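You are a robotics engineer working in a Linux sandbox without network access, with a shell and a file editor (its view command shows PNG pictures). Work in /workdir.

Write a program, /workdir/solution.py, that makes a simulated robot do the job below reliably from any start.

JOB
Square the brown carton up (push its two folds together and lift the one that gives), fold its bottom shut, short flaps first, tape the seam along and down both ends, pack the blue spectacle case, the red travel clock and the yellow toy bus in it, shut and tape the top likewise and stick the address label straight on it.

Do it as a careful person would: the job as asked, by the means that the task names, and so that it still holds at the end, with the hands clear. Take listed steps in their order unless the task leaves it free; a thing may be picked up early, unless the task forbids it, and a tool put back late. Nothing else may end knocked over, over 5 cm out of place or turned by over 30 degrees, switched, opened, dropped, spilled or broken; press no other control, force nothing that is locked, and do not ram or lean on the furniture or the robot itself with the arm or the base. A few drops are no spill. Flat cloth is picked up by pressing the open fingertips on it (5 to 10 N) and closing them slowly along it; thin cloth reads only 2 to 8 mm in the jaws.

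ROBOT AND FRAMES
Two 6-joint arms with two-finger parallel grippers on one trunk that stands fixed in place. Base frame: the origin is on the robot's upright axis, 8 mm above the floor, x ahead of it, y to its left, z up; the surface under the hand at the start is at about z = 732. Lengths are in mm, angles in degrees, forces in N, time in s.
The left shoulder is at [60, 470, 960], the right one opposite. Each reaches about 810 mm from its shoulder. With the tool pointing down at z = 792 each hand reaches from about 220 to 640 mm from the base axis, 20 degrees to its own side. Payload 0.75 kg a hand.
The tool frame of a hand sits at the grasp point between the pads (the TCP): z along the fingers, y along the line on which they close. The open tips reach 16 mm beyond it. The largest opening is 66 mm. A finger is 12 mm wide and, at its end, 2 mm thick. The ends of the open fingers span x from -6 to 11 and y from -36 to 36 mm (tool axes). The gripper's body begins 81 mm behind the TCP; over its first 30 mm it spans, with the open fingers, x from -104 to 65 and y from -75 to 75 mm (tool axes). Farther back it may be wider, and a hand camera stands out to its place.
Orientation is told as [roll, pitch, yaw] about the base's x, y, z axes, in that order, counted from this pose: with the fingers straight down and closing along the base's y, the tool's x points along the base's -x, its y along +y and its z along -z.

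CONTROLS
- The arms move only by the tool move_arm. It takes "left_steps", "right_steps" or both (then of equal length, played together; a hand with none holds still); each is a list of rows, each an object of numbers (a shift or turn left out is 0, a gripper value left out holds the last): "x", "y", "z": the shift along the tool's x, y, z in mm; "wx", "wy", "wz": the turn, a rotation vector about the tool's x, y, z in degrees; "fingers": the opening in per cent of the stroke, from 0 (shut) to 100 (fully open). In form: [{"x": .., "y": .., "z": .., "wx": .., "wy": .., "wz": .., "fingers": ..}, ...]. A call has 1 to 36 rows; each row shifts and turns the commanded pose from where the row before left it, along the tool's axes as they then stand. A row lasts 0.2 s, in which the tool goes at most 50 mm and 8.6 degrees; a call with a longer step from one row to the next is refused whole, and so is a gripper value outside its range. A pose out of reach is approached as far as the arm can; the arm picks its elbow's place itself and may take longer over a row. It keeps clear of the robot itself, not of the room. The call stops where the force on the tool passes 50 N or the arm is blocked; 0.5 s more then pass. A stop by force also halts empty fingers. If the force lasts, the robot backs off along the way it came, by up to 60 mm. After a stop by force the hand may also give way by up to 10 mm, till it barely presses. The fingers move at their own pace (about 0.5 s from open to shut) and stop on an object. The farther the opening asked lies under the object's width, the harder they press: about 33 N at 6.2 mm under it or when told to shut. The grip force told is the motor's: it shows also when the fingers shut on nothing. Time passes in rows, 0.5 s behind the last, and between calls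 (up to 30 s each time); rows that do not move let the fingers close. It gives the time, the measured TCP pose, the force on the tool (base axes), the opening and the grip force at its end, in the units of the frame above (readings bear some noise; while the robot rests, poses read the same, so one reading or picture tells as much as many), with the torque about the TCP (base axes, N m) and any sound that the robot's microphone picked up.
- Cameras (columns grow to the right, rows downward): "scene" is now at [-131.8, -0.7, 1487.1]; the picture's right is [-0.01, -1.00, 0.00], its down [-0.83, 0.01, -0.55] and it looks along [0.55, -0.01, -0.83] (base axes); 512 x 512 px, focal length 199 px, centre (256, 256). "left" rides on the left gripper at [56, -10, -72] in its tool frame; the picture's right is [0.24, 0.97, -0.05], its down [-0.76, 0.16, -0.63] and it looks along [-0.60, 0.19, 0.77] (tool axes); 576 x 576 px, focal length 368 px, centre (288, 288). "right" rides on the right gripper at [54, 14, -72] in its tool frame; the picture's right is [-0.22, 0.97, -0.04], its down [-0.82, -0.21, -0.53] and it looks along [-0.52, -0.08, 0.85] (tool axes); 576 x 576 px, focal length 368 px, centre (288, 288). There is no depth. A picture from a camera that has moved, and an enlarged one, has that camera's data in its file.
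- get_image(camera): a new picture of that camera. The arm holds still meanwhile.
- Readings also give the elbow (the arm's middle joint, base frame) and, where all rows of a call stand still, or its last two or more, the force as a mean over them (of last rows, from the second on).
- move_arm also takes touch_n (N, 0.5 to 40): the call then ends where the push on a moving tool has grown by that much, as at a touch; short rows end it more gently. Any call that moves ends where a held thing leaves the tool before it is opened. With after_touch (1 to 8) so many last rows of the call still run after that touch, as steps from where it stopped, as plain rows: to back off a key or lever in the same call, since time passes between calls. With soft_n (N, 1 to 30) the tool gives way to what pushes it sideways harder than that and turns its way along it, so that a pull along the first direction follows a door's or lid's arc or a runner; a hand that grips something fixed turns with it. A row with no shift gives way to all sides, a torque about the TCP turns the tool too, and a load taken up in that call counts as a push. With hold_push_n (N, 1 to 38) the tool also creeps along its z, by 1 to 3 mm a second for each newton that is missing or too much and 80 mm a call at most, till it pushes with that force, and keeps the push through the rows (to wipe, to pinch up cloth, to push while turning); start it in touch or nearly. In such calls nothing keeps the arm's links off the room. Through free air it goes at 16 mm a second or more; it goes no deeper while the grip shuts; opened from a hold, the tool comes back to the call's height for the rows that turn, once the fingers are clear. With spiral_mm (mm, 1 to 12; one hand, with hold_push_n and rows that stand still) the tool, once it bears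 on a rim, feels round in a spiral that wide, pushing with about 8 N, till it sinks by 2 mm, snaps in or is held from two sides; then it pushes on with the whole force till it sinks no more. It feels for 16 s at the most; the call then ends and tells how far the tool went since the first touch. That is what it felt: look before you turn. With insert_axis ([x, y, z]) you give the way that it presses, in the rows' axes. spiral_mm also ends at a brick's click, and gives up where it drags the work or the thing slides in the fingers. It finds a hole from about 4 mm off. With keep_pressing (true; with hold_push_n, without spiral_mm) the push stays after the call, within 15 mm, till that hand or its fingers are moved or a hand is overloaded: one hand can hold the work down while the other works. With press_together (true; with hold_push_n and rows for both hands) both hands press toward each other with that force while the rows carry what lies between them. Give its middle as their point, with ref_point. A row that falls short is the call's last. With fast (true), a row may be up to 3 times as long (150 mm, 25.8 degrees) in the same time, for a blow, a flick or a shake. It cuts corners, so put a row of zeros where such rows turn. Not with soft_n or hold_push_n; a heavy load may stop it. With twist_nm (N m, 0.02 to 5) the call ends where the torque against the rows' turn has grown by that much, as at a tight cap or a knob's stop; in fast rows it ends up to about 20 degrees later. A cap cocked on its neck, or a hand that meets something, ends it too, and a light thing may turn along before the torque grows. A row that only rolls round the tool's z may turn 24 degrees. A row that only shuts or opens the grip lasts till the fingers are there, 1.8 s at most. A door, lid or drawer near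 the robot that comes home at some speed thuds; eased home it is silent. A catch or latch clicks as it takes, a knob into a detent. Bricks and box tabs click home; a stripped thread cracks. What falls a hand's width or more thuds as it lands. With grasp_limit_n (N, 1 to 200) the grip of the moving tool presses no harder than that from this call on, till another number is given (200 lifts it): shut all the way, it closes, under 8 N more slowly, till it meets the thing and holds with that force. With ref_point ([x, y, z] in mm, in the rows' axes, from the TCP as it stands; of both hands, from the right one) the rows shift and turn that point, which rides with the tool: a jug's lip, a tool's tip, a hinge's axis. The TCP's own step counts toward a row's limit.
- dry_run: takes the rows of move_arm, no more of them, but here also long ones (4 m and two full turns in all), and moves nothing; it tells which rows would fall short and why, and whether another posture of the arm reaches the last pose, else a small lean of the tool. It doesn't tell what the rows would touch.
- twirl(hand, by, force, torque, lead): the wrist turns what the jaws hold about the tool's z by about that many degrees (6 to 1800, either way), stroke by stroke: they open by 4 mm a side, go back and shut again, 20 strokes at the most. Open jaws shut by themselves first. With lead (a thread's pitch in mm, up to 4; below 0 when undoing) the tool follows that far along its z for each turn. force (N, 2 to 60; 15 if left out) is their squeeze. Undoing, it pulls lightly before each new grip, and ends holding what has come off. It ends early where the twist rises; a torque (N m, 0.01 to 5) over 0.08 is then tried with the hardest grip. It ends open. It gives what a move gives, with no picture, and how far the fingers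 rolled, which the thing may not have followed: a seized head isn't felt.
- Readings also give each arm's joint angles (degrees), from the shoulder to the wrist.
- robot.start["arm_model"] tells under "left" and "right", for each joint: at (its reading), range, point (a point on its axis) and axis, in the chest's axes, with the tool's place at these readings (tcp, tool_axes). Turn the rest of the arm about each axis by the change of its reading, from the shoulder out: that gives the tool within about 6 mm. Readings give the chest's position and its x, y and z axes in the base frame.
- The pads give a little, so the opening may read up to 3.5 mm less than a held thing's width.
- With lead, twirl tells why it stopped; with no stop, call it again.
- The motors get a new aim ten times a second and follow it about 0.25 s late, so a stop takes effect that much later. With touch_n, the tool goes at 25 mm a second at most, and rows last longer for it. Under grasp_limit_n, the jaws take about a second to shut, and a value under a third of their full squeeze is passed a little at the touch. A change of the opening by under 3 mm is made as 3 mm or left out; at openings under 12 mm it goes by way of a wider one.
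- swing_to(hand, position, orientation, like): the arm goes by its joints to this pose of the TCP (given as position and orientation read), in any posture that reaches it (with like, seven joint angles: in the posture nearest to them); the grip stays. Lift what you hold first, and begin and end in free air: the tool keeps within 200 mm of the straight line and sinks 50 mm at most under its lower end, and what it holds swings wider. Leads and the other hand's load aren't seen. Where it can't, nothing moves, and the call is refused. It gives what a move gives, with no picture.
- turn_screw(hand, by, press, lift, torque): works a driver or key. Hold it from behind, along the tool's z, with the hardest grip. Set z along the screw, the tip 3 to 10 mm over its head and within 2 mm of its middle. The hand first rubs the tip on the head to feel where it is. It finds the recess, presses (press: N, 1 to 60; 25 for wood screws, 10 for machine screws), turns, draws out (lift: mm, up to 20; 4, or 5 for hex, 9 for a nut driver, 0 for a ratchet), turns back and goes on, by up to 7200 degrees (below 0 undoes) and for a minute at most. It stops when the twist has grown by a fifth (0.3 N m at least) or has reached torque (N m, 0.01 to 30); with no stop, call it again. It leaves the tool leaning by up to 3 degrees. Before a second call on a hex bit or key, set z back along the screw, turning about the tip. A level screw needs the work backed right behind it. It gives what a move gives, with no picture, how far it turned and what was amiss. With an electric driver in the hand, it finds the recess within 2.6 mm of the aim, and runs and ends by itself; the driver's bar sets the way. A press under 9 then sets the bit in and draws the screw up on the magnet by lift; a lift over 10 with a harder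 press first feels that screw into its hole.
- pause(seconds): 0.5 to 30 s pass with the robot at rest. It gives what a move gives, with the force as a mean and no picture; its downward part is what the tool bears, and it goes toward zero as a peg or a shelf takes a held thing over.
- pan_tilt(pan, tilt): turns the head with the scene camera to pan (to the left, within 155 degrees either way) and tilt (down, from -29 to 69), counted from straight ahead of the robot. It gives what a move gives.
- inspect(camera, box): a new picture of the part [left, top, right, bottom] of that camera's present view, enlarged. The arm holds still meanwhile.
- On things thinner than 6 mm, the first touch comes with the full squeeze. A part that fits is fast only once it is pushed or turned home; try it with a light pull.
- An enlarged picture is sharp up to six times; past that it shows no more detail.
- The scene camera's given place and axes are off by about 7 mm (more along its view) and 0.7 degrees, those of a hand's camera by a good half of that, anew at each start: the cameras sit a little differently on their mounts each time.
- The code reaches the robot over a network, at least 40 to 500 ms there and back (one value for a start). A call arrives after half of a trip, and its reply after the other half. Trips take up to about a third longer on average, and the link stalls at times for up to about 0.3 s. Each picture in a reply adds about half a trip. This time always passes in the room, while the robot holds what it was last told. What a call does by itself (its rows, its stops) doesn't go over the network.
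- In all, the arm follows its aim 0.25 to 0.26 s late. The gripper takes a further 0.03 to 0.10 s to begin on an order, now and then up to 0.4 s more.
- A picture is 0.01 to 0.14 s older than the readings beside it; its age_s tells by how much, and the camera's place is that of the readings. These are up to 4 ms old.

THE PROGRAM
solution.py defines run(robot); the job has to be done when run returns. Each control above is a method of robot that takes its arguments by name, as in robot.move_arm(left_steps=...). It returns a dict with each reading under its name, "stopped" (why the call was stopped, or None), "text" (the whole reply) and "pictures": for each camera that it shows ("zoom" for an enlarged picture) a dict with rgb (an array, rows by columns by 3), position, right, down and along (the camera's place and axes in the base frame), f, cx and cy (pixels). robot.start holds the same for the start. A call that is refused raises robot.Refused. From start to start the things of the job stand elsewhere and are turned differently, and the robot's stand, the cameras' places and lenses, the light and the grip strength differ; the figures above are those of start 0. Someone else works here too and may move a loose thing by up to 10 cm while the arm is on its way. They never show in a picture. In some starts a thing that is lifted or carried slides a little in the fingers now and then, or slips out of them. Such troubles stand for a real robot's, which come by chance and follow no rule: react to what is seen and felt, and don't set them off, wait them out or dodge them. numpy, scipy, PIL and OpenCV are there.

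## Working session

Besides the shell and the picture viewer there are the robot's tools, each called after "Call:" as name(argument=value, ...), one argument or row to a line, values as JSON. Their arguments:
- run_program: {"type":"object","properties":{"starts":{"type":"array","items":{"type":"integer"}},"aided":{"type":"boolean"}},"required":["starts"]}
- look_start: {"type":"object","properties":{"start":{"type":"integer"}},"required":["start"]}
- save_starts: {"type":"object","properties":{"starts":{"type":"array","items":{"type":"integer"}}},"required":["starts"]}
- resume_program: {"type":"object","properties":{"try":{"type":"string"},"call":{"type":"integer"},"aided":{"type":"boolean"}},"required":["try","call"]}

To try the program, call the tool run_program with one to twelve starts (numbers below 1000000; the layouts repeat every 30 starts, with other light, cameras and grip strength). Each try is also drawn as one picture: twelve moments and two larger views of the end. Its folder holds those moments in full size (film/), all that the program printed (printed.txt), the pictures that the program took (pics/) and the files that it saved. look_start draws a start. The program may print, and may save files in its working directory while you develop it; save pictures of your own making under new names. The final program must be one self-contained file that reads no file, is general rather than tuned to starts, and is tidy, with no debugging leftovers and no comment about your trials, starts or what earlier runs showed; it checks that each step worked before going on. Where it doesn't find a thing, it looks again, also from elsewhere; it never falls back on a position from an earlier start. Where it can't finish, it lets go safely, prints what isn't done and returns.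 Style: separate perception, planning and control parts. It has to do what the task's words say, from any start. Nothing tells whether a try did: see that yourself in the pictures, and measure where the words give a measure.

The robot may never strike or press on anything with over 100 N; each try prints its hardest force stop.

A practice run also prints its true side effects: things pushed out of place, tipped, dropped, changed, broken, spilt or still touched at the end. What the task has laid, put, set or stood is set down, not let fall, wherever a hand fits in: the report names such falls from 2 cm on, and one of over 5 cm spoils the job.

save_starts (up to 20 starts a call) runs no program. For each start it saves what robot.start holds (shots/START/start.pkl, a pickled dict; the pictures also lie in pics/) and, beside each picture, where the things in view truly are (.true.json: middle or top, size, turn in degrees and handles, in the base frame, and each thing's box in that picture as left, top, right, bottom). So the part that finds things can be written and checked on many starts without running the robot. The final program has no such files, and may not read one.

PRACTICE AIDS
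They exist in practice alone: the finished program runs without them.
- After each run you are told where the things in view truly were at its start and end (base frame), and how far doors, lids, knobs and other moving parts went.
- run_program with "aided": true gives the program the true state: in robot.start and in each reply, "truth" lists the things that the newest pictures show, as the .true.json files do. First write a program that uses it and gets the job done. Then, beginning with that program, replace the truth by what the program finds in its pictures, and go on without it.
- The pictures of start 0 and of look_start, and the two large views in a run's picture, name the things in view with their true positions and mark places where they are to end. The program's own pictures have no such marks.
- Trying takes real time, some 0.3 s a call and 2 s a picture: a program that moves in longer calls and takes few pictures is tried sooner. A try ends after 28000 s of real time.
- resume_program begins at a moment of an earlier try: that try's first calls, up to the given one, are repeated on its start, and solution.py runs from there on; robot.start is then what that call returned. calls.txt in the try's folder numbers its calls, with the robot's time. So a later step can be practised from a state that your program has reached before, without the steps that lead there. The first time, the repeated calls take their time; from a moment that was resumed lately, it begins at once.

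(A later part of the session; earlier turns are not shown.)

Call:
run_program(
  starts=[10],
  aided=true,
)

```text
start 10: the program ran to its end; ended at 56 s after 48 calls; force stops 0; side effects: wj carton left is still touched; wj gun is still touched; picture: runs/016_start10/film.png
truly, at the start (base frame, mm): brown carton middle [402.0, -170.0, 748.0], turned -109.0 degrees; blue spectacle case middle [388.0, 142.0, 763.0], turned 30.0 degrees; brown carton inside top [359.0, -156.0, 819.0], turned -109.0 degrees; red travel clock middle [526.0, 250.0, 760.0], turned 143.0 degrees; yellow toy bus middle [367.0, 28.0, 766.0], turned 27.0 degrees; address label middle [551.0, 71.0, 821.0], turned -95.0 degrees; brown carton left wall middle [413.0, -137.0, 754.0], turned to 2.0 degrees (shut 90.0, open 0.0); brown carton left bottom flap middle [335.0, -110.0, 754.0], turned to 0.0 degrees (shut 90.0, open 0.0); brown carton front bottom flap middle [320.0, -142.0, 748.0], turned to 0.0 degrees (shut 90.0, open 0.0); brown carton back wall middle [357.0, -303.0, 756.0], turned to 178.0 degrees (shut 90.0, open 0.0); brown carton back bottom flap middle [275.0, -275.0, 756.0], turned to 0.0 degrees (shut 90.0, open 0.0); brown carton left top flap middle [491.0, -163.0, 754.0], turned to 0.0 degrees (shut 90.0, open 0.0); brown carton front top flap middle [483.0, -198.0, 748.0], turned to 0.0 degrees (shut 90.0, open 0.0); brown carton back top flap middle [438.0, -330.0, 756.0], turned to 0.0 degrees (shut 90.0, open 0.0); label feeder middle [577.0, 68.0, 783.0], turned -95.0 degrees; red tape gun middle [456.0, -530.0, 775.0], turned -2.0 degrees
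truly, at the end (base frame, mm): brown carton middle [403.0, -171.0, 748.0], turned -109.0 degrees; blue spectacle case middle [388.0, 142.0, 763.0], turned 30.0 degrees; brown carton inside top [360.0, -157.0, 819.0], turned -109.0 degrees; yellow toy bus middle [367.0, 28.0, 766.0], turned 27.0 degrees; address label middle [551.0, 71.0, 821.0], turned -95.0 degrees; brown carton left wall middle [414.0, -138.0, 754.0], turned to 2.0 degrees (shut 90.0, open 0.0); red tape gun middle [438.0, -186.0, 1025.0], turned -127.0 degrees; brown carton left bottom flap middle [336.0, -112.0, 754.0], turned to 0.0 degrees (shut 90.0, open 0.0); brown carton left top flap middle [492.0, -165.0, 754.0], turned to 0.3 degrees (shut 90.0, open 0.0); brown carton front bottom flap middle [321.0, -144.0, 748.0], turned to 0.0 degrees (shut 90.0, open 0.0); brown carton front top flap middle [484.0, -199.0, 748.0], turned to -0.0 degrees (shut 90.0, open 0.0); brown carton back wall middle [357.0, -304.0, 756.0], turned to 178.0 degrees (shut 90.0, open 0.0); label feeder middle [577.0, 68.0, 783.0], turned -95.0 degrees; brown carton back bottom flap middle [276.0, -276.0, 756.0], turned to 0.0 degrees (shut 90.0, open 0.0); brown carton back top flap middle [439.0, -332.0, 756.0], turned to 0.0 degrees (shut 90.0, open 0.0); brown carton right bottom flap middle [268.0, -310.0, 750.0], turned to -0.0 degrees (shut 90.0, open 0.0)
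truly, parts that move: brown carton left wall turns from 90 (shut) to 0 (open) degrees: 2 at the start, 2 to 2 on the way, 2 at the end; brown carton left bottom flap turns from 90 (shut) to 0 (open) degrees: 0 at the start, 0 to 0 on the way, 0 at the end; brown carton front bottom flap turns from 90 (shut) to 0 (open) degrees: 0 at the start, 0 to 0 on the way, 0 at the end; brown carton back wall turns from 90 (shut) to 0 (open) degrees: 178 at the start, 178 to 178 on the way, 178 at the end; brown carton back bottom flap turns from 90 (shut) to 0 (open) degrees: 0 at the start, 0 to 0 on the way, 0 at the end; brown carton left top flap turns from 90 (shut) to 0 (open) degrees: 0 at the start, 0 to 0.3 on the way, 0.3 at the end; brown carton front top flap turns from 90 (shut) to 0 (open) degrees: 0 at the start, 0 to 0 on the way, -0 at the end; brown carton back top flap turns from 90 (shut) to 0 (open) degrees: 0 at the start, 0 to 0 on the way, 0 at the end
press left 31.599999999999998 [-4.7, 8.0, 10.1] [423.3, -90.8, 776.1]
grip       t=21.6 r p=[402.6, -546.6, 776.6] lag=[0.8, 0.6, -0.8] rlag=[0.0, 0.3, 0.3] F=[1.6, 1.1, 5.2] w=22.0/32.6 q=[-13, 22, 121, 0, 37, -10]
lift       t=24.2 r p=[397.2, -547.1, 1011.2] lag=[-4.6, 0.1, -16.2] rlag=[0.5, 3.1, -0.0] F=[0.0, -0.6, -5.9] w=21.8/33.1 q=[-13, 0, 100, 0, 83, -10]
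a0 [487.7, -188.6, 794.1] F [3.5, -0.5, -4.8] [-3.3, 3.5, 8.4] 21.8 c [57. 15.  9.] []
press right 45.666666666666664 [-0.2, -0.4, 2.8] [519.8, -184.3, 965.0]
a1 [495.4, -181.4, 771.1] F [-0.2, -0.4, 2.8] [-2.6, 2.6, 8.0] 21.8 c [57. 15.  9.] []
b0 [462.4, -178.5, 771.5] F [4.2, 0.9, 5.4] [-1.4, 2.4, 8.4] 21.8 c [58. 16.  8.] []
b1 [427.8, -178.6, 771.9] F [3.1, 1.5, 5.3] [-1.9, 2.8, 7.6] 21.8 c [57. 15.  8.] []
b2 [394.4, -179.8, 772.2] F [2.9, 1.1, 4.0] [-3.1, 2.2, 6.9] 21.8 c [57. 16.  7.] []
c0 [384.9, -186.4, 816.4] F [0.1, -0.4, -4.7] [-3.0, 3.1, 9.4] 21.8 c [58. 15.  9.] []
c1 [386.8, -183.3, 892.5] F [-0.3, 0.6, -5.5] [-1.8, 1.9, 8.2] 21.8 c [58. 14.  9.] []
```

```bash
cd /workdir/runs/016_start10 && python3 ../../dev/mont.py 3 512 a0l.png a1l.png b2l.png c0l.png c0.png c1.png
```

```text
(no output)
```

View /workdir/tmp/m.png

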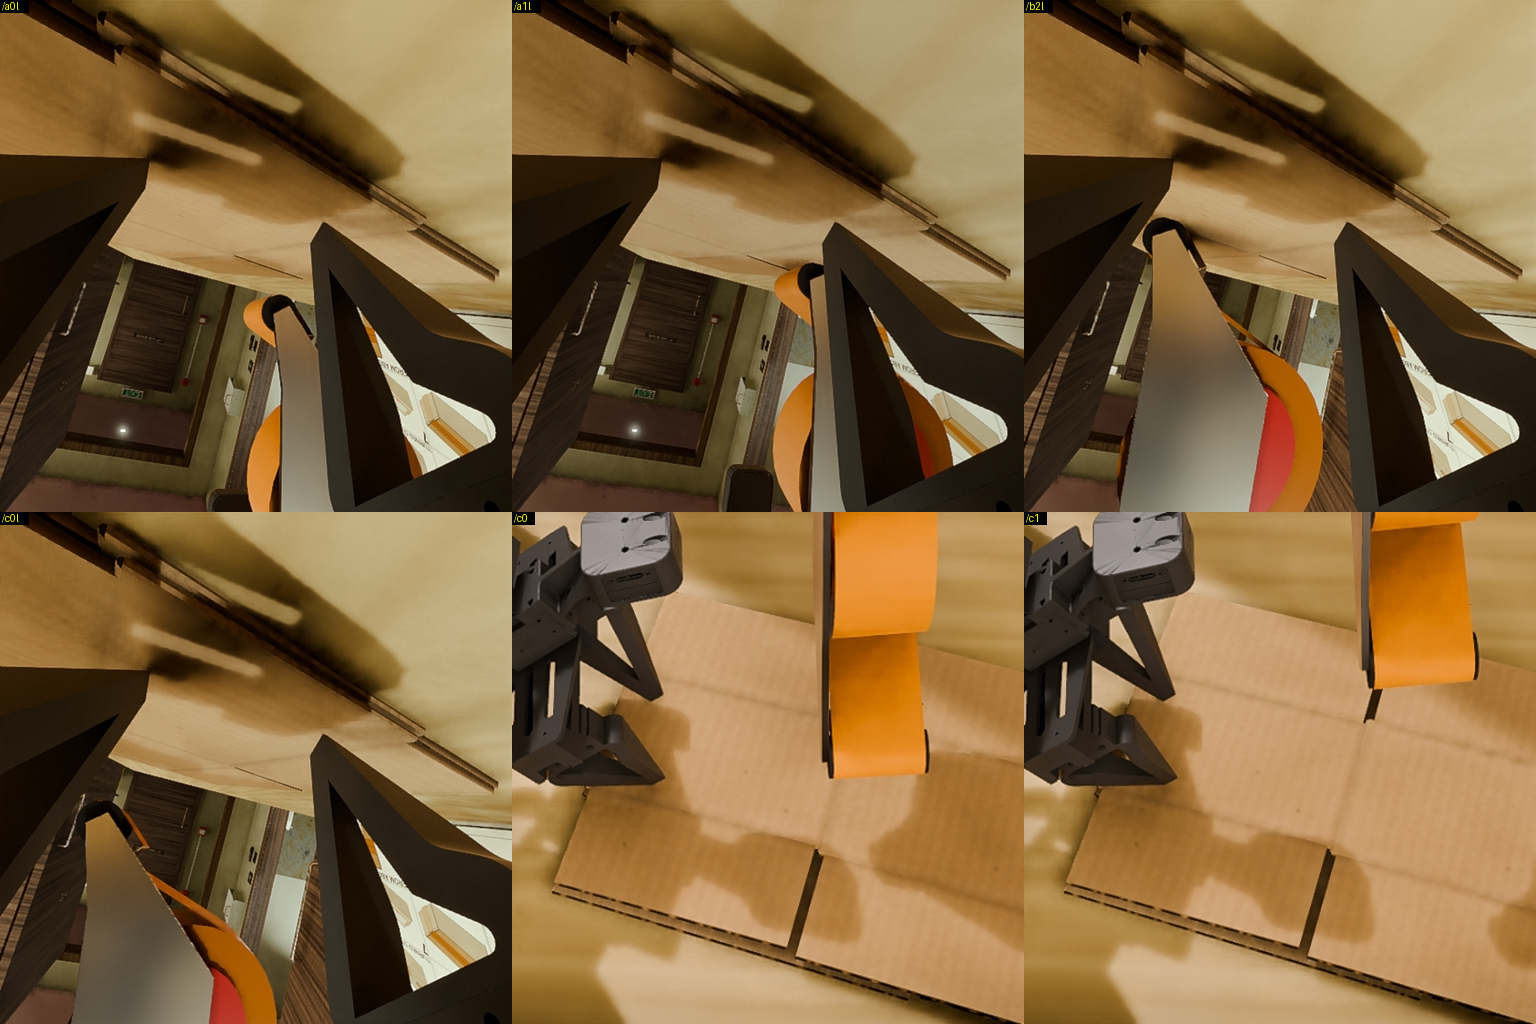

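```bash
cd /workdir && cat > dev/maps.py <<'EOF'
import sys; sys.path.insert(0,'/workdir/dev')
from base import *
import cv2
def tr(st):
    T={}
    for c in ['scene','left','right']:
        for t in json.load(open(f'/workdir/shots/{st}/pics/000_{c}.true.json'))['things']: T[t['name']]=t
    return T
if __name__=='__main__':
  ims=[]
  for st in range(30):
    s=pickle.load(open(f'/workdir/shots/{st}/start.pkl','rb')); p=s['pictures']['scene']; T=tr(st); z0=T['brown carton']['foot_top_z'][0]
    k=4.0; W,H=350,200
    u,v=np.meshgrid(np.arange(W),np.arange(H)); P=np.stack([850-v*k,520-u*k,np.full(u.shape,z0)],-1)
    m=project(p,P).astype(np.float32); im=cv2.remap(p['rgb'],m[...,0],m[...,1],cv2.INTER_LINEAR).copy()
    px=lambda P:(int((520-P[1])/k),int((850-P[0])/k))
    for h in SIDE: cv2.circle(im,px(shoulder(h)),int(600/k),(0,255,0),1); cv2.circle(im,px(shoulder(h)),int(720/k),(0,120,0),1)
    def rect(c,sz,yaw,col):
        R=Rz(yaw)[:2,:2]; pts=[px(np.array(c[:2])+R@[a*sz[0]/2,b*sz[1]/2]) for a,b in((1,1),(1,-1),(-1,-1),(-1,1))]; cv2.polylines(im,[np.array(pts)],True,col,1)
    for n,t in T.items():
        if 'size' in t and 'centre' in t and n!='brown carton': rect(t['centre'],t['size'],t['yaw'],(255,0,255))
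    c=T['brown carton']; rect(np.array(c['centre'])+70*Rz(c['yaw'])[:,0],(350,241),c['yaw'],(0,255,255))
    cv2.putText(im,str(st),(2,14),0,0.5,(255,255,0),1); ims.append(im)
  Image.fromarray(np.vstack([np.hstack(ims[i*5:i*5+5]) for i in range(6)])).save('/workdir/tmp/maps.png')
EOF
python3 dev/maps.py
```

```text
Traceback (most recent call last):
  File "/workdir/dev/maps.py", line 12, in <module>
    s=pickle.load(open(f'/workdir/shots/{st}/start.pkl','rb')); p=s['pictures']['scene']; T=tr(st); z0=T['brown carton']['foot_top_z'][0]
                                                                                                       ~^^^^^^^^^^^^^^^^
KeyError: 'brown carton'
```

View /workdir/tmp/maps.png

```text
The path /workdir/tmp/maps.png does not exist. Please provide a valid path.
```

```bash
cd /workdir && python3 - <<'EOF'
import re
s=open('dev/maps.py').read()
s=s.replace("""    return T
""","""    if 'brown carton' not in T:
        i=T['brown carton inside']; z=i['top'][2]-73
        T['brown carton']={'centre':list(np.array([*i['top'][:2],z+2])+45*Rz(i['yaw'])[:,1]),'yaw':i['yaw'],'foot_top_z':[z,z+3],'size':[210,101,4]}
    return T
""",1)
open('dev/maps.py','w').write(s)
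EOF
python3 dev/maps.py
```

```text
(no output)
```

View /workdir/tmp/maps.png

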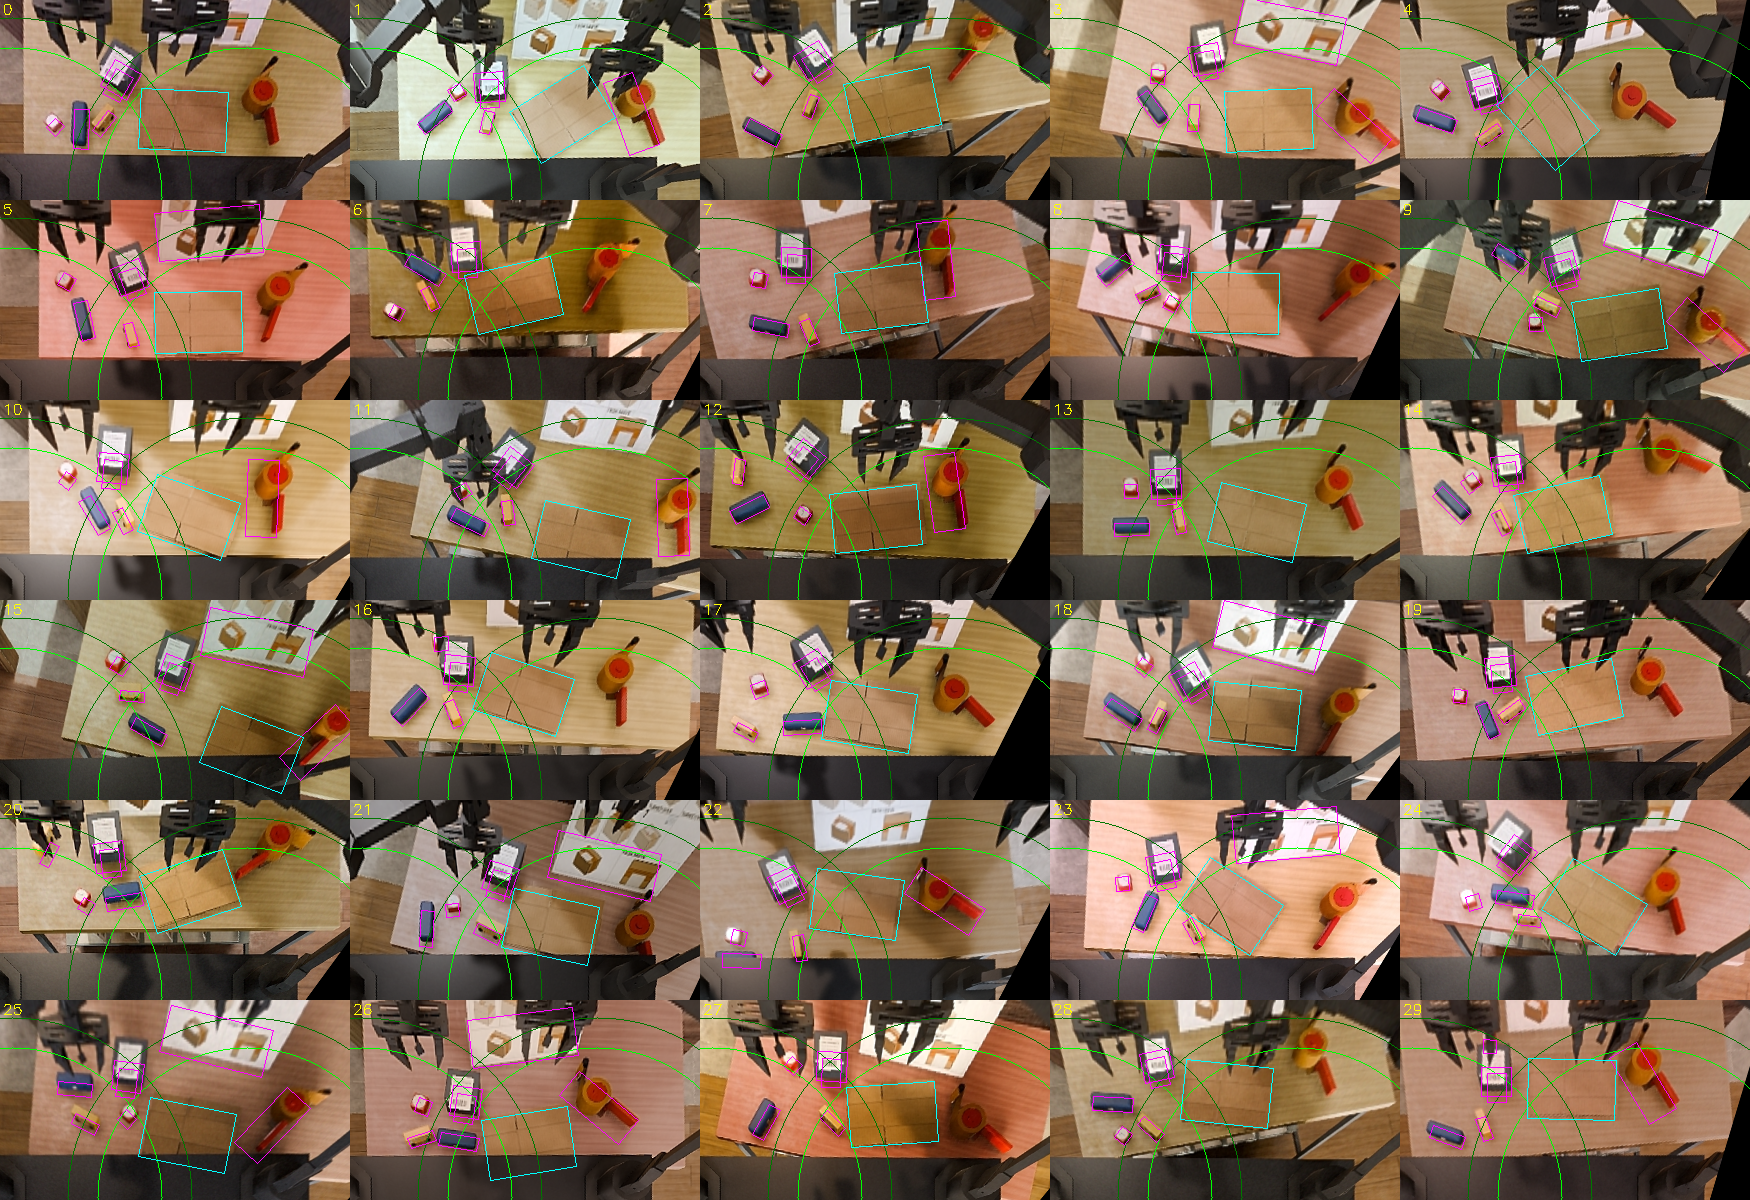

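```bash
cd /workdir && cat > dev/e4.py <<'EOF'
def run(robot):
    b=Bot(robot)
    b.snap('scene','s0'); b.snap('left','l0')
    c=b.T['brown carton']; z0=731; ex=Rz(c['yaw'])[:,0]; ey=Rz(c['yaw'])[:,1]
    C=np.array([*c['centre'][:2],z0+73.5])
    def state(tag,P=None):
        b.snap('left',tag+'l'); b.snap('right',tag+'r'); b.zoom([400,-160,z0+100],260,tag); print(tag,cart(b),f1(b.force('right')),b.r['right_gripper_width'])
    RL=frame([0.45,-0.89,-1],x=[0,0,-1]); b.swing('left',[330,150,1080],RL)
    hinge=C+71.7*up-50*ey
    a=25; d=ey*cs(a)-up*sn(a)
    R=frame(d,x=ex)
    tip=hinge-d*25
    b.swing('right',tcp(tip-70*d+60*up,R),R); b.go('right',tcp(tip-60*d-25*up,R),R,60); b.settle('right',tcp(tip-60*d-25*up,R),R)
    b.go('right',tcp(tip-8*up,R)+b.cmd['right'][0]-b.meas('right')[0],step=15); state('a0')
    b.go('right',b.cmd['right'][0]+8*up,g=0,hold=3); state('a1')
    b.by('right',90*up); state('a2')
    yaw=-15; E=Rz(yaw); W=np.array([400,-110,z0]); R2=frame(-up,x=E[:,0])
    t2=W+71.7*E[:,1]+196*up
    b.go('right',tcp(t2+70*up,R2),R2); b.settle('right',tcp(t2+40*up,R2),R2); state('a3')
    b.by('right',-42*up,step=10,hold=1); state('a4')
    b.grip('right',50); b.by('right',90*up); state('a5')
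EOF
cat dev/base.py dev/e4.py > solution.py && python3 dev/fake.py 2 "{'brown carton':{'centre':[420,-237,733],'yaw':-78}}"
```

```text
!! unreachable 19 line 198 right [418.6, -40.7, 1013.0] []
!! unreachable 30 line 200 right [418.6, -40.7, 1001.0] []
!! unreachable 30 line 200 right [418.6, -40.7, 1031.0] []
```

```bash
cd /workdir && sed -i 's/yaw=-15; E=Rz(yaw); W=np.array(\[400,-110,z0\])/yaw=-15; E=Rz(yaw); W=np.array([400,-140,z0])/' dev/e4.py && cat dev/base.py dev/e4.py > solution.py && python3 dev/fake.py 2 "{'brown carton':{'centre':[420,-237,733],'yaw':-78}}"
```

```text
(no output)
```

Call:
resume_program(
  try="011_start2",
  call=100,
  aided=true,
)

```text
start 2: the program ran to its end; ended at 193 s after 34 calls; force stops 0; side effects: none; picture: runs/017_start2/film.png
truly, at the start (base frame, mm): brown carton middle [417.0, -183.0, 732.0], turned -78.0 degrees; blue spectacle case middle [318.0, 267.0, 749.0], turned 62.0 degrees; brown carton inside top [374.0, -192.0, 804.0], turned -78.0 degrees; red travel clock middle [546.0, 268.0, 744.0], turned 137.0 degrees; yellow toy bus middle [423.0, 77.0, 749.0], turned -21.0 degrees; address label middle [584.0, 51.0, 806.0], turned -57.0 degrees; brown carton left bottom flap middle [329.0, -166.0, 739.0], turned to 0.0 degrees (shut 90.0, open 0.0); brown carton left wall middle [410.0, -149.0, 739.0], turned to 2.0 degrees (shut 90.0, open 0.0); brown carton front bottom flap middle [333.0, -201.0, 732.0], turned to 0.0 degrees (shut 90.0, open 0.0); brown carton left top flap middle [491.0, -131.0, 739.0], turned to 0.0 degrees (shut 90.0, open 0.0); brown carton front top flap middle [502.0, -165.0, 732.0], turned to 0.0 degrees (shut 90.0, open 0.0); brown carton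 back bottom flap middle [362.0, -338.0, 741.0], turned to 0.0 degrees (shut 90.0, open 0.0); brown carton back wall middle [446.0, -320.0, 741.0], turned to 178.0 degrees (shut 90.0, open 0.0); brown carton back top flap middle [531.0, -302.0, 741.0], turned to 0.0 degrees (shut 90.0, open 0.0); label feeder middle [606.0, 65.0, 768.0], turned -57.0 degrees
truly, at the end (base frame, mm): brown carton middle [402.0, -239.0, 852.0], turned -10.0 degrees; blue spectacle case middle [318.0, 267.0, 749.0], turned 62.0 degrees; brown carton inside top [415.0, -168.0, 897.0], turned -10.0 degrees; red travel clock middle [546.0, 268.0, 744.0], turned 137.0 degrees; yellow toy bus middle [423.0, 77.0, 749.0], turned -21.0 degrees; address label middle [584.0, 51.0, 806.0], turned -57.0 degrees; brown carton back bottom flap middle [439.0, -99.0, 938.0], turned to -1.3 degrees (shut 90.0, open 0.0); brown carton left bottom flap middle [315.0, -150.0, 935.0], turned to 0.0 degrees (shut 90.0, open 0.0); brown carton right bottom flap middle [526.0, -188.0, 935.0], turned to -0.0 degrees (shut 90.0, open 0.0); brown carton front bottom flap middle [402.0, -239.0, 938.0], turned to 0.1 degrees (shut 90.0, open 0.0); brown carton back wall middle [439.0, -100.0, 852.0], turned to 94.7 degrees (shut 90.0, open 0.0); brown carton left wall middle [315.0, -150.0, 852.0], turned to 85.3 degrees (shut 90.0, open 0.0); brown carton right wall middle [526.0, -188.0, 852.0], turned to 85.3 degrees (shut 90.0, open 0.0); brown carton back top flap middle [439.0, -100.0, 766.0], turned to 0.0 degrees (shut 90.0, open 0.0); brown carton left top flap middle [315.0, -150.0, 770.0], turned to -0.0 degrees (shut 90.0, open 0.0); brown carton right top flap middle [526.0, -188.0, 770.0], turned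 to 0.0 degrees (shut 90.0, open 0.0)
truly, parts that move: brown carton left bottom flap turns from 90 (shut) to 0 (open) degrees: 0 at the start, 0 to 0 on the way, 0 at the end; brown carton left wall turns from 90 (shut) to 0 (open) degrees: 2 at the start, 2 to 91.6 on the way, 85.3 at the end; brown carton front bottom flap turns from 90 (shut) to 0 (open) degrees: 0 at the start, 0 to 0.2 on the way, 0.1 at the end; brown carton left top flap turns from 90 (shut) to 0 (open) degrees: 0 at the start, 0 to 0 on the way, -0 at the end; brown carton front top flap turns from 90 (shut) to 0 (open) degrees: 0 at the start, 0 to 1.3 on the way, 1.3 at the end; brown carton back bottom flap turns from 90 (shut) to 0 (open) degrees: 0 at the start, -10.7 to 0.5 on the way, -1.3 at the end; brown carton back wall turns from 90 (shut) to 0 (open) degrees: 178 at the start, 88.4 to 178 on the way, 94.7 at the end; brown carton back top flap turns from 90 (shut) to 0 (open) degrees: 0 at the start, 0 to 0 on the way, 0 at the end
a0 {'bw': 88.6} [422.0, -236.0, 732.0] -78.0 0 [-1.5, -1.4, 1.9] 60.1
a1 {'bw': 90.6, 'bbf': -10.7} [415.0, -236.0, 742.0] -78.0 6 [-0.3, 0.8, -0.7] 2.9
a2 {'bw': 92.5, 'ftf': 1.3} [374.0, -261.0, 819.0] -80.0 23 [0.5, 0.7, -2.2] 2.3
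a3 {'bw': 93.9, 'bbf': -1.7, 'ftf': 1.3} [385.0, -223.0, 900.0] -15.0 93 [4.2, 3.1, 0.4] 2.3
a4 {'bw': 93.9, 'bbf': -1.7, 'ftf': 1.3} [386.0, -224.0, 866.0] -14.0 93 [3.3, 2.0, 3.4] 2.3
a5 {'bw': 94.7, 'bbf': -1.3, 'ftf': 1.3} [402.0, -239.0, 852.0] -10.0 90 [-2.5, -2.7, -2.2] 50.2
```

```bash
cd /workdir/runs/017_start2 && tail -3 calls.txt | cut -c1-150 && python3 ../../dev/mont.py 4 384 a0.png a1.png a2.png a3.png a4.png a5.png a5l.png a5r.png
```

```text
132 191.5 s get_image
133 192.1 s get_image
134 192.8 s inspect
```

View /workdir/tmp/m.png

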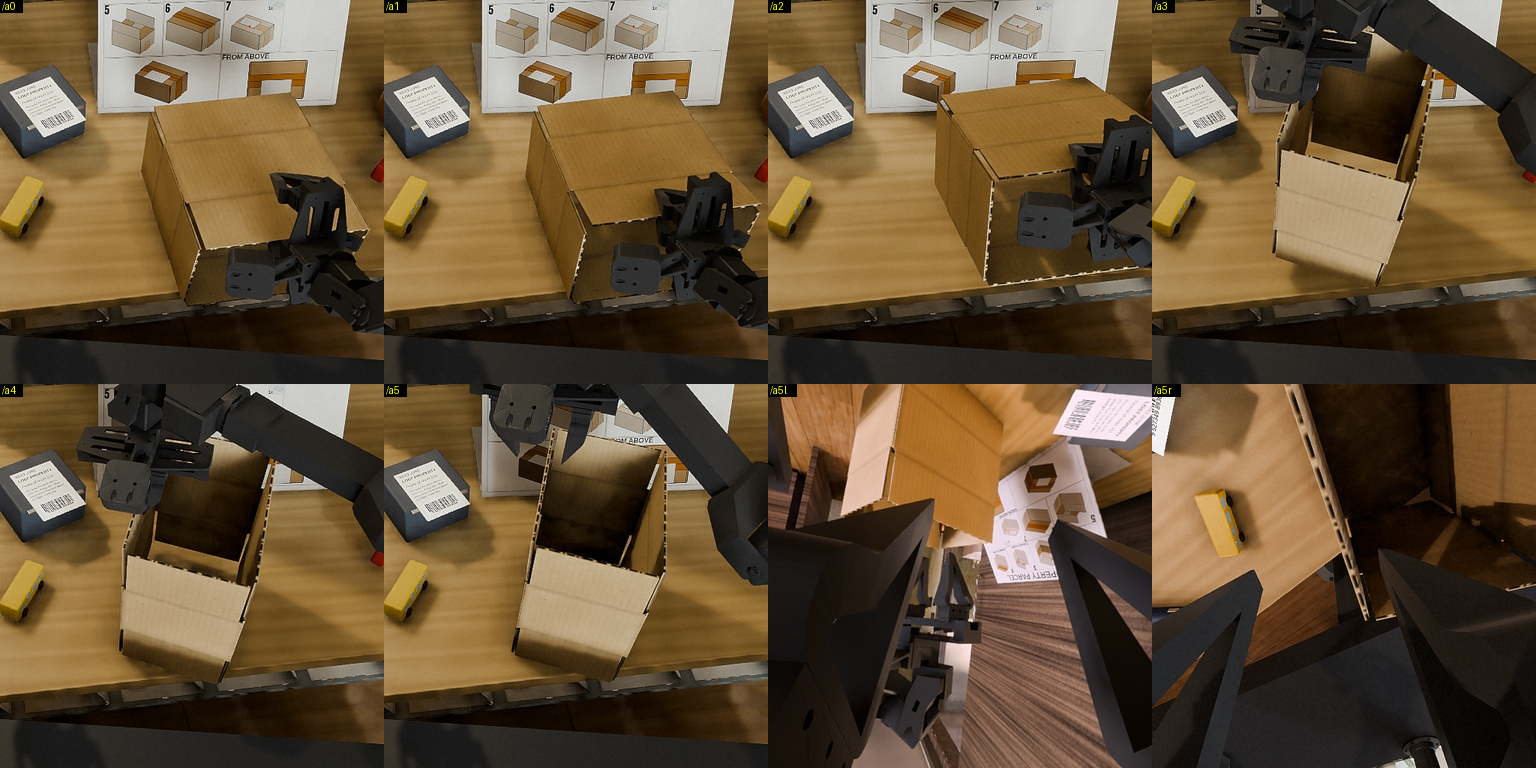

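```bash
cd /workdir
cat > dev/e5.py <<'EOF'
def run(robot):
    b=Bot(robot)
    b.snap('scene','s0'); b.snap('left','l0')
    c=b.T['brown carton']; z0=731; ex=Rz(c['yaw'])[:,0]; ey=Rz(c['yaw'])[:,1]
    C=np.array([*c['centre'][:2],z0+73.5])
    def state(tag,z=True):
        b.snap('left',tag+'l'); b.snap('right',tag+'r')
        if z: b.zoom([400,-160,z0+150],200,tag)
        print(tag,b.r['clock'],cart(b),f1(b.force('left')),f1(b.force('right')))
    RL=frame([0.45,-0.89,-1],x=[0,0,-1]); b.swing('left',[330,150,1080],RL)
    hinge=C+71.7*up-50*ey
    a=25; d=ey*cs(a)-up*sn(a)
    R=frame(d,x=ex)
    tip=hinge-d*25
    b.swing('right',tcp(tip-70*d+60*up,R),R); b.go('right',tcp(tip-60*d-25*up,R),R,60); b.settle('right',tcp(tip-60*d-25*up,R),R)
    b.go('right',tcp(tip-8*up,R)+b.cmd['right'][0]-b.meas('right')[0],step=15)
    b.go('right',b.cmd['right'][0]+8*up,g=0,hold=3)
    b.by('right',90*up)
    yaw=-55; E=Rz(yaw); W=np.array([405,-150,z0]); R2=frame(-up,x=E[:,0])
    t2=W+71.7*E[:,1]+196*up
    b.go('right',tcp(t2+40*up,R2),R2); b.settle('right',tcp(t2+20*up,R2),R2)
    b.by('right',-42*up,step=10,hold=1)
    b.grip('right',50); b.by('right',80*up); state('a5')
    C=(np.array(b.T['brown carton']['centre'])+b.T['brown carton back wall']['centre'])/2; C[2]=z0+168
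    ex,ey=Rz(b.T['brown carton']['yaw'])[:,:2].T
    RL=frame(-up+0.6*ex+0.1*ey,x=-ey); RR=frame(-up-0.2*ex+0.2*ey,x=-ey)
    def at(s,th,r,off=0):
        R=RL if s<0 else RR
        return (tcp(C+s*ex*(105-r*sn(th)+(6+off)*cs(th))+up*(r*cs(th)+(4+off)*sn(th)),R),R,0)
    A=at(-1,0,55,25); B=at(1,0,55,25)
    b.swing('right',B[0]+50*up,RR); b.swing('left',A[0]+50*up,RL); b.move(left=A,right=B)
    b.settle('left',*A[:2]); b.settle('right',*B[:2]); state('b0')
    o={h:b.cmd[h][0]-b.meas(h)[0] for h in SIDE}
    def arc(L):
        b.move(left=[(at(-1,*a)[0]+o['left'],) for a in L],right=[(at(1,*a)[0]+o['right'],) for a in L],step=8,hold=2)
    arc([(0,55),(20,55)]); state('b1')
    arc([(35,55),(50,55)]); state('b2')
    arc([(65,55),(80,55),(95,55)]); state('b3')
    arc([(80,55),(65,55),(40,55,10),(20,55,10)]); state('b4')
    robot.pause(seconds=10); state('b5',0)
EOF
cat dev/base.py dev/e5.py > solution.py && python3 dev/fake.py 2 "{'brown carton':{'centre':[346,-191,733],'yaw':-55},'brown carton back wall':{'centre':[464,-109,733]}}"
```

```text
(no output)
```

Call:
resume_program(
  try="011_start2",
  call=100,
  aided=true,
)

```text
start 2: the program ran to its end; ended at 226 s after 48 calls; force stops 0; side effects: none; picture: runs/018_start2/film.png
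truly, at the start (base frame, mm): brown carton middle [417.0, -183.0, 732.0], turned -78.0 degrees; blue spectacle case middle [318.0, 267.0, 749.0], turned 62.0 degrees; brown carton inside top [374.0, -192.0, 804.0], turned -78.0 degrees; red travel clock middle [546.0, 268.0, 744.0], turned 137.0 degrees; yellow toy bus middle [423.0, 77.0, 749.0], turned -21.0 degrees; address label middle [584.0, 51.0, 806.0], turned -57.0 degrees; brown carton left bottom flap middle [329.0, -166.0, 739.0], turned to 0.0 degrees (shut 90.0, open 0.0); brown carton left wall middle [410.0, -149.0, 739.0], turned to 2.0 degrees (shut 90.0, open 0.0); brown carton front bottom flap middle [333.0, -201.0, 732.0], turned to 0.0 degrees (shut 90.0, open 0.0); brown carton left top flap middle [491.0, -131.0, 739.0], turned to 0.0 degrees (shut 90.0, open 0.0); brown carton front top flap middle [502.0, -165.0, 732.0], turned to 0.0 degrees (shut 90.0, open 0.0); brown carton back bottom flap middle [362.0, -338.0, 741.0], turned to 0.0 degrees (shut 90.0, open 0.0); brown carton back wall middle [446.0, -320.0, 741.0], turned to 178.0 degrees (shut 90.0, open 0.0); brown carton back top flap middle [531.0, -302.0, 741.0], turned to 0.0 degrees (shut 90.0, open 0.0); label feeder middle [606.0, 65.0, 768.0], turned -57.0 degrees
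truly, at the end (base frame, mm): brown carton middle [338.0, -215.0, 852.0], turned -58.0 degrees; blue spectacle case middle [318.0, 267.0, 749.0], turned 62.0 degrees; brown carton inside top [399.0, -177.0, 897.0], turned -58.0 degrees; red travel clock middle [546.0, 268.0, 744.0], turned 137.0 degrees; yellow toy bus middle [423.0, 77.0, 749.0], turned -21.0 degrees; brown carton left bottom flap middle [356.0, -108.0, 925.0], turned to 41.8 degrees (shut 90.0, open 0.0); brown carton right bottom flap middle [442.0, -246.0, 923.0], turned to 48.0 degrees (shut 90.0, open 0.0); brown carton right wall middle [456.0, -269.0, 852.0], turned to 89.3 degrees (shut 90.0, open 0.0); brown carton left wall middle [344.0, -87.0, 852.0], turned to 89.3 degrees (shut 90.0, open 0.0); brown carton front bottom flap middle [338.0, -215.0, 938.0], turned to 0.2 degrees (shut 90.0, open 0.0); brown carton back bottom flap middle [461.0, -141.0, 938.0], turned to -0.1 degrees (shut 90.0, open 0.0); brown carton back wall middle [461.0, -141.0, 852.0], turned to 90.7 degrees (shut 90.0, open 0.0); brown carton right top flap middle [456.0, -270.0, 770.0], turned to -1.3 degrees (shut 90.0, open 0.0); brown carton left top flap middle [344.0, -88.0, 770.0], turned to 0.9 degrees (shut 90.0, open 0.0); brown carton front top flap middle [339.0, -215.0, 766.0], turned to 1.0 degrees (shut 90.0, open 0.0); brown carton back top flap middle [461.0, -141.0, 766.0], turned to 1.1 degrees (shut 90.0, open 0.0)
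truly, parts that move: brown carton left bottom flap turns from 90 (shut) to 0 (open) degrees: 0 at the start, 0 to 76.6 on the way, 41.8 at the end; brown carton left wall turns from 90 (shut) to 0 (open) degrees: 2 at the start, 2 to 91.6 on the way, 89.3 at the end; brown carton front bottom flap turns from 90 (shut) to 0 (open) degrees: 0 at the start, 0 to 0.2 on the way, 0.2 at the end; brown carton left top flap turns from 90 (shut) to 0 (open) degrees: 0 at the start, 0 to 0.9 on the way, 0.9 at the end; brown carton front top flap turns from 90 (shut) to 0 (open) degrees: 0 at the start, 0 to 4.8 on the way, 1 at the end; brown carton back bottom flap turns from 90 (shut) to 0 (open) degrees: 0 at the start, -10.9 to 3.1 on the way, -0.1 at the end; brown carton back wall turns from 90 (shut) to 0 (open) degrees: 178 at the start, 88.4 to 178 on the way, 90.7 at the end; brown carton back top flap turns from 90 (shut) to 0 (open) degrees: 0 at the start, 0 to 1.8 on the way, 1.1 at the end
a5 180.7 {'bw': 91.2, 'rtf': -1.4, 'bbf': 1.1, 'btf': 1.2, 'ltf': 0.9, 'ftf': 4.8} [343.0, -217.0, 852.0] -56.0 90 [1.3, -1.9, 0.6] [-3.1, -2.9, -0.7]
b0 193.4 {'bw': 91.2, 'rtf': -1.4, 'bbf': 1.1, 'btf': 1.2, 'ltf': 0.9, 'ftf': 1.6} [343.0, -217.0, 852.0] -56.0 90 [0.4, 2.4, -0.5] [1.9, 0.5, -0.1]
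b1 198.1 {'bw': 93.1, 'rbf': 10.1, 'rtf': -1.4, 'bbf': 1.1, 'btf': 1.2, 'ltf': 0.9, 'lbf': 11.5, 'ftf': 1.6} [344.0, -220.0, 852.0] -56.0 90 [-4.4, 6.7, 0.4] [4.8, -2.1, 1.2]
b2 202.1 {'bw': 93.2, 'rbf': 35.1, 'rtf': -1.4, 'bbf': 1.1, 'btf': 1.2, 'ltf': 0.9, 'lbf': 39.3, 'ftf': 1.5} [344.0, -220.0, 852.0] -56.0 90 [-2.9, 7.6, 1.7] [4.6, -2.2, 4.6]
b3 206.6 {'bw': 92.8, 'rbf': 87.4, 'rtf': -1.3, 'btf': 1.2, 'ltf': 0.9, 'lbf': 76.6, 'ftf': 1.0} [343.0, -218.0, 852.0] -56.0 90 [-1.7, 1.6, 3.9] [2.4, -2.1, 4.8]
b4 212.2 {'bw': 90.7, 'rbf': 48.0, 'rtf': -1.3, 'btf': 1.2, 'ltf': 0.9, 'lbf': 41.8, 'ftf': 1.0} [338.0, -215.0, 852.0] -58.0 90 [2.9, -4.6, 0.2] [-0.3, 0.0, -0.8]
b5 212.2 {'bw': 90.7, 'rbf': 48.0, 'rtf': -1.3, 'btf': 1.2, 'ltf': 0.9, 'lbf': 41.8, 'ftf': 1.0} [338.0, -215.0, 852.0] -58.0 90 [2.9, -4.6, 0.2] [-0.3, 0.0, -0.8]
```

```bash
cd /workdir
cat > dev/e6.py <<'EOF'
def run(robot):
    b=Bot(robot); z0=731
    b.snap('scene','s0'); b.snap('left','l0'); b.snap('right','r0')
    def state(tag,z=True):
        b.snap('left',tag+'l'); b.snap('right',tag+'r')
        if z: b.zoom([400,-160,z0+150],200,tag)
        print(tag,b.r['clock'],cart(b),f1(b.force('left')),f1(b.force('right')))
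    C=(np.array(b.T['brown carton']['centre'])+b.T['brown carton back wall']['centre'])/2; C[2]=z0+168
    ex,ey=Rz(b.T['brown carton']['yaw'])[:,:2].T
    RL=frame(-up+0.6*ex+0.1*ey,x=-ey); RR=frame(-up-0.2*ex+0.2*ey,x=-ey)
    def at(s,th,r,off=0):
        R=RL if s<0 else RR
        return (tcp(C+s*ex*(105-r*sn(th)+(6+off)*cs(th))+up*(r*cs(th)+(4+off)*sn(th))+15*ey,R),R,0)
    A=at(-1,40,55,15); B=at(1,40,55,15)
    b.move(left=A,right=B)
    b.settle('left',*A[:2]); b.settle('right',*B[:2])
    o={h:b.cmd[h][0]-b.meas(h)[0] for h in SIDE}
    def arc(L):
        b.move(left=[(at(-1,*a)[0]+o['left'],) for a in L],right=[(at(1,*a)[0]+o['right'],) for a in L],step=8,hold=2)
    arc([(65,55),(80,55),(95,55),(115,55)]); state('b1')
    arc([(80,55),(65,55),(40,55,10)]); state('b2',0)
    arc([(65,55),(80,55),(95,55),(115,55),(135,55)]); state('b3')
    arc([(150,55)]); state('b4')
    arc([(115,55),(80,55),(65,55),(40,55,10)]); state('b5')
EOF
cat dev/base.py dev/e6.py > solution.py && python3 dev/fake.py 2 "{'brown carton':{'centre':[338,-215,733],'yaw':-58},'brown carton back wall':{'centre':[461,-141,733]}}" 2>&1 | tail -3; tail -1 runs/018_start2/calls.txt
```

```text
148 226.0 s get_image
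```

Call:
resume_program(
  try="018_start2",
  call=148,
  aided=true,
)

```text
start 2: the program ran to its end; ended at 261 s after 27 calls; force stops 0; side effects: none; picture: runs/019_start2/film.png
truly, at the start (base frame, mm): brown carton middle [417.0, -183.0, 732.0], turned -78.0 degrees; blue spectacle case middle [318.0, 267.0, 749.0], turned 62.0 degrees; brown carton inside top [374.0, -192.0, 804.0], turned -78.0 degrees; red travel clock middle [546.0, 268.0, 744.0], turned 137.0 degrees; yellow toy bus middle [423.0, 77.0, 749.0], turned -21.0 degrees; address label middle [584.0, 51.0, 806.0], turned -57.0 degrees; brown carton left bottom flap middle [329.0, -166.0, 739.0], turned to 0.0 degrees (shut 90.0, open 0.0); brown carton left wall middle [410.0, -149.0, 739.0], turned to 2.0 degrees (shut 90.0, open 0.0); brown carton front bottom flap middle [333.0, -201.0, 732.0], turned to 0.0 degrees (shut 90.0, open 0.0); brown carton left top flap middle [491.0, -131.0, 739.0], turned to 0.0 degrees (shut 90.0, open 0.0); brown carton front top flap middle [502.0, -165.0, 732.0], turned to 0.0 degrees (shut 90.0, open 0.0); brown carton back bottom flap middle [362.0, -338.0, 741.0], turned to 0.0 degrees (shut 90.0, open 0.0); brown carton back wall middle [446.0, -320.0, 741.0], turned to 178.0 degrees (shut 90.0, open 0.0); brown carton back top flap middle [531.0, -302.0, 741.0], turned to 0.0 degrees (shut 90.0, open 0.0); label feeder middle [606.0, 65.0, 768.0], turned -57.0 degrees
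truly, at the end (base frame, mm): brown carton middle [329.0, -211.0, 852.0], turned -63.0 degrees; blue spectacle case middle [318.0, 267.0, 749.0], turned 62.0 degrees; brown carton inside top [392.0, -178.0, 897.0], turned -63.0 degrees; red travel clock middle [546.0, 268.0, 744.0], turned 137.0 degrees; yellow toy bus middle [423.0, 77.0, 749.0], turned -21.0 degrees; address label middle [584.0, 51.0, 806.0], turned -57.0 degrees; brown carton left bottom flap middle [359.0, -116.0, 908.0], turned to 74.6 degrees (shut 90.0, open 0.0); brown carton right bottom flap middle [427.0, -243.0, 903.0], turned to 84.0 degrees (shut 90.0, open 0.0); brown carton left wall middle [344.0, -85.0, 852.0], turned to 88.7 degrees (shut 90.0, open 0.0); brown carton back bottom flap middle [458.0, -148.0, 938.0], turned to -0.1 degrees (shut 90.0, open 0.0); brown carton right wall middle [442.0, -275.0, 852.0], turned to 88.7 degrees (shut 90.0, open 0.0); brown carton front bottom flap middle [329.0, -211.0, 938.0], turned to 0.2 degrees (shut 90.0, open 0.0); brown carton back wall middle [458.0, -148.0, 852.0], turned to 91.3 degrees (shut 90.0, open 0.0); brown carton left top flap middle [345.0, -85.0, 770.0], turned to 0.8 degrees (shut 90.0, open 0.0); brown carton right top flap middle [442.0, -276.0, 770.0], turned to -1.3 degrees (shut 90.0, open 0.0); brown carton back top flap middle [457.0, -148.0, 766.0], turned to 1.0 degrees (shut 90.0, open 0.0)
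truly, parts that move: brown carton left bottom flap turns from 90 (shut) to 0 (open) degrees: 0 at the start, 0 to 126.4 on the way, 74.6 at the end; brown carton left wall turns from 90 (shut) to 0 (open) degrees: 2 at the start, 2 to 91.6 on the way, 88.7 at the end; brown carton front bottom flap turns from 90 (shut) to 0 (open) degrees: 0 at the start, 0 to 0.2 on the way, 0.2 at the end; brown carton left top flap turns from 90 (shut) to 0 (open) degrees: 0 at the start, 0 to 0.9 on the way, 0.8 at the end; brown carton front top flap turns from 90 (shut) to 0 (open) degrees: 0 at the start, 0 to 4.8 on the way, 0.7 at the end; brown carton back bottom flap turns from 90 (shut) to 0 (open) degrees: 0 at the start, -10.9 to 3.1 on the way, -0.1 at the end; brown carton back wall turns from 90 (shut) to 0 (open) degrees: 178 at the start, 88.4 to 178 on the way, 91.3 at the end; brown carton back top flap turns from 90 (shut) to 0 (open) degrees: 0 at the start, 0 to 1.8 on the way, 1 at the end
b1 237.3 {'lbf': 105.1, 'rbf': 112.7, 'bw': 91.3, 'rtf': -1.3, 'ltf': 0.8, 'ftf': 0.7, 'btf': 1.1} [340.0, -217.0, 852.0] -58.0 90 [0.6, -0.7, 4.0] [2.0, -0.8, 4.2]
b2 243.1 {'lbf': 59.0, 'rbf': 63.6, 'bw': 89.5, 'rtf': -1.3, 'ltf': 0.8, 'ftf': 0.7, 'btf': 1.0} [335.0, -216.0, 852.0] -60.0 90 [3.1, -3.8, 0.2] [-0.5, -0.4, -1.3]
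b3 248.7 {'lbf': 124.5, 'rbf': 129.6, 'bw': 90.2, 'rtf': -1.3, 'ltf': 0.8, 'ftf': 0.7, 'btf': 1.0} [334.0, -215.0, 852.0] -60.0 90 [2.2, -6.5, 5.4] [0.0, 1.0, 2.5]
b4 252.3 {'lbf': 126.4, 'rbf': 143.9, 'bw': 91.3, 'rtf': -1.3, 'ltf': 0.8, 'ftf': 0.7, 'btf': 1.2} [331.0, -209.0, 854.0] -60.0 90 [4.7, -9.5, 7.2] [-2.2, 3.2, 4.8]
b5 259.0 {'lbf': 74.6, 'rbf': 84.0, 'bw': 91.3, 'rtf': -1.3, 'ltf': 0.8, 'ftf': 0.7, 'btf': 1.0} [329.0, -211.0, 852.0] -63.0 90 [3.4, -4.4, 0.2] [-0.2, -0.4, -1.2]
```

```bash
cd /workdir/runs && python3 ../dev/mont.py 4 384 018_start2/b0.png 018_start2/b3.png 019_start2/b3.png 019_start2/b5.png
```

```text
(no output)
```

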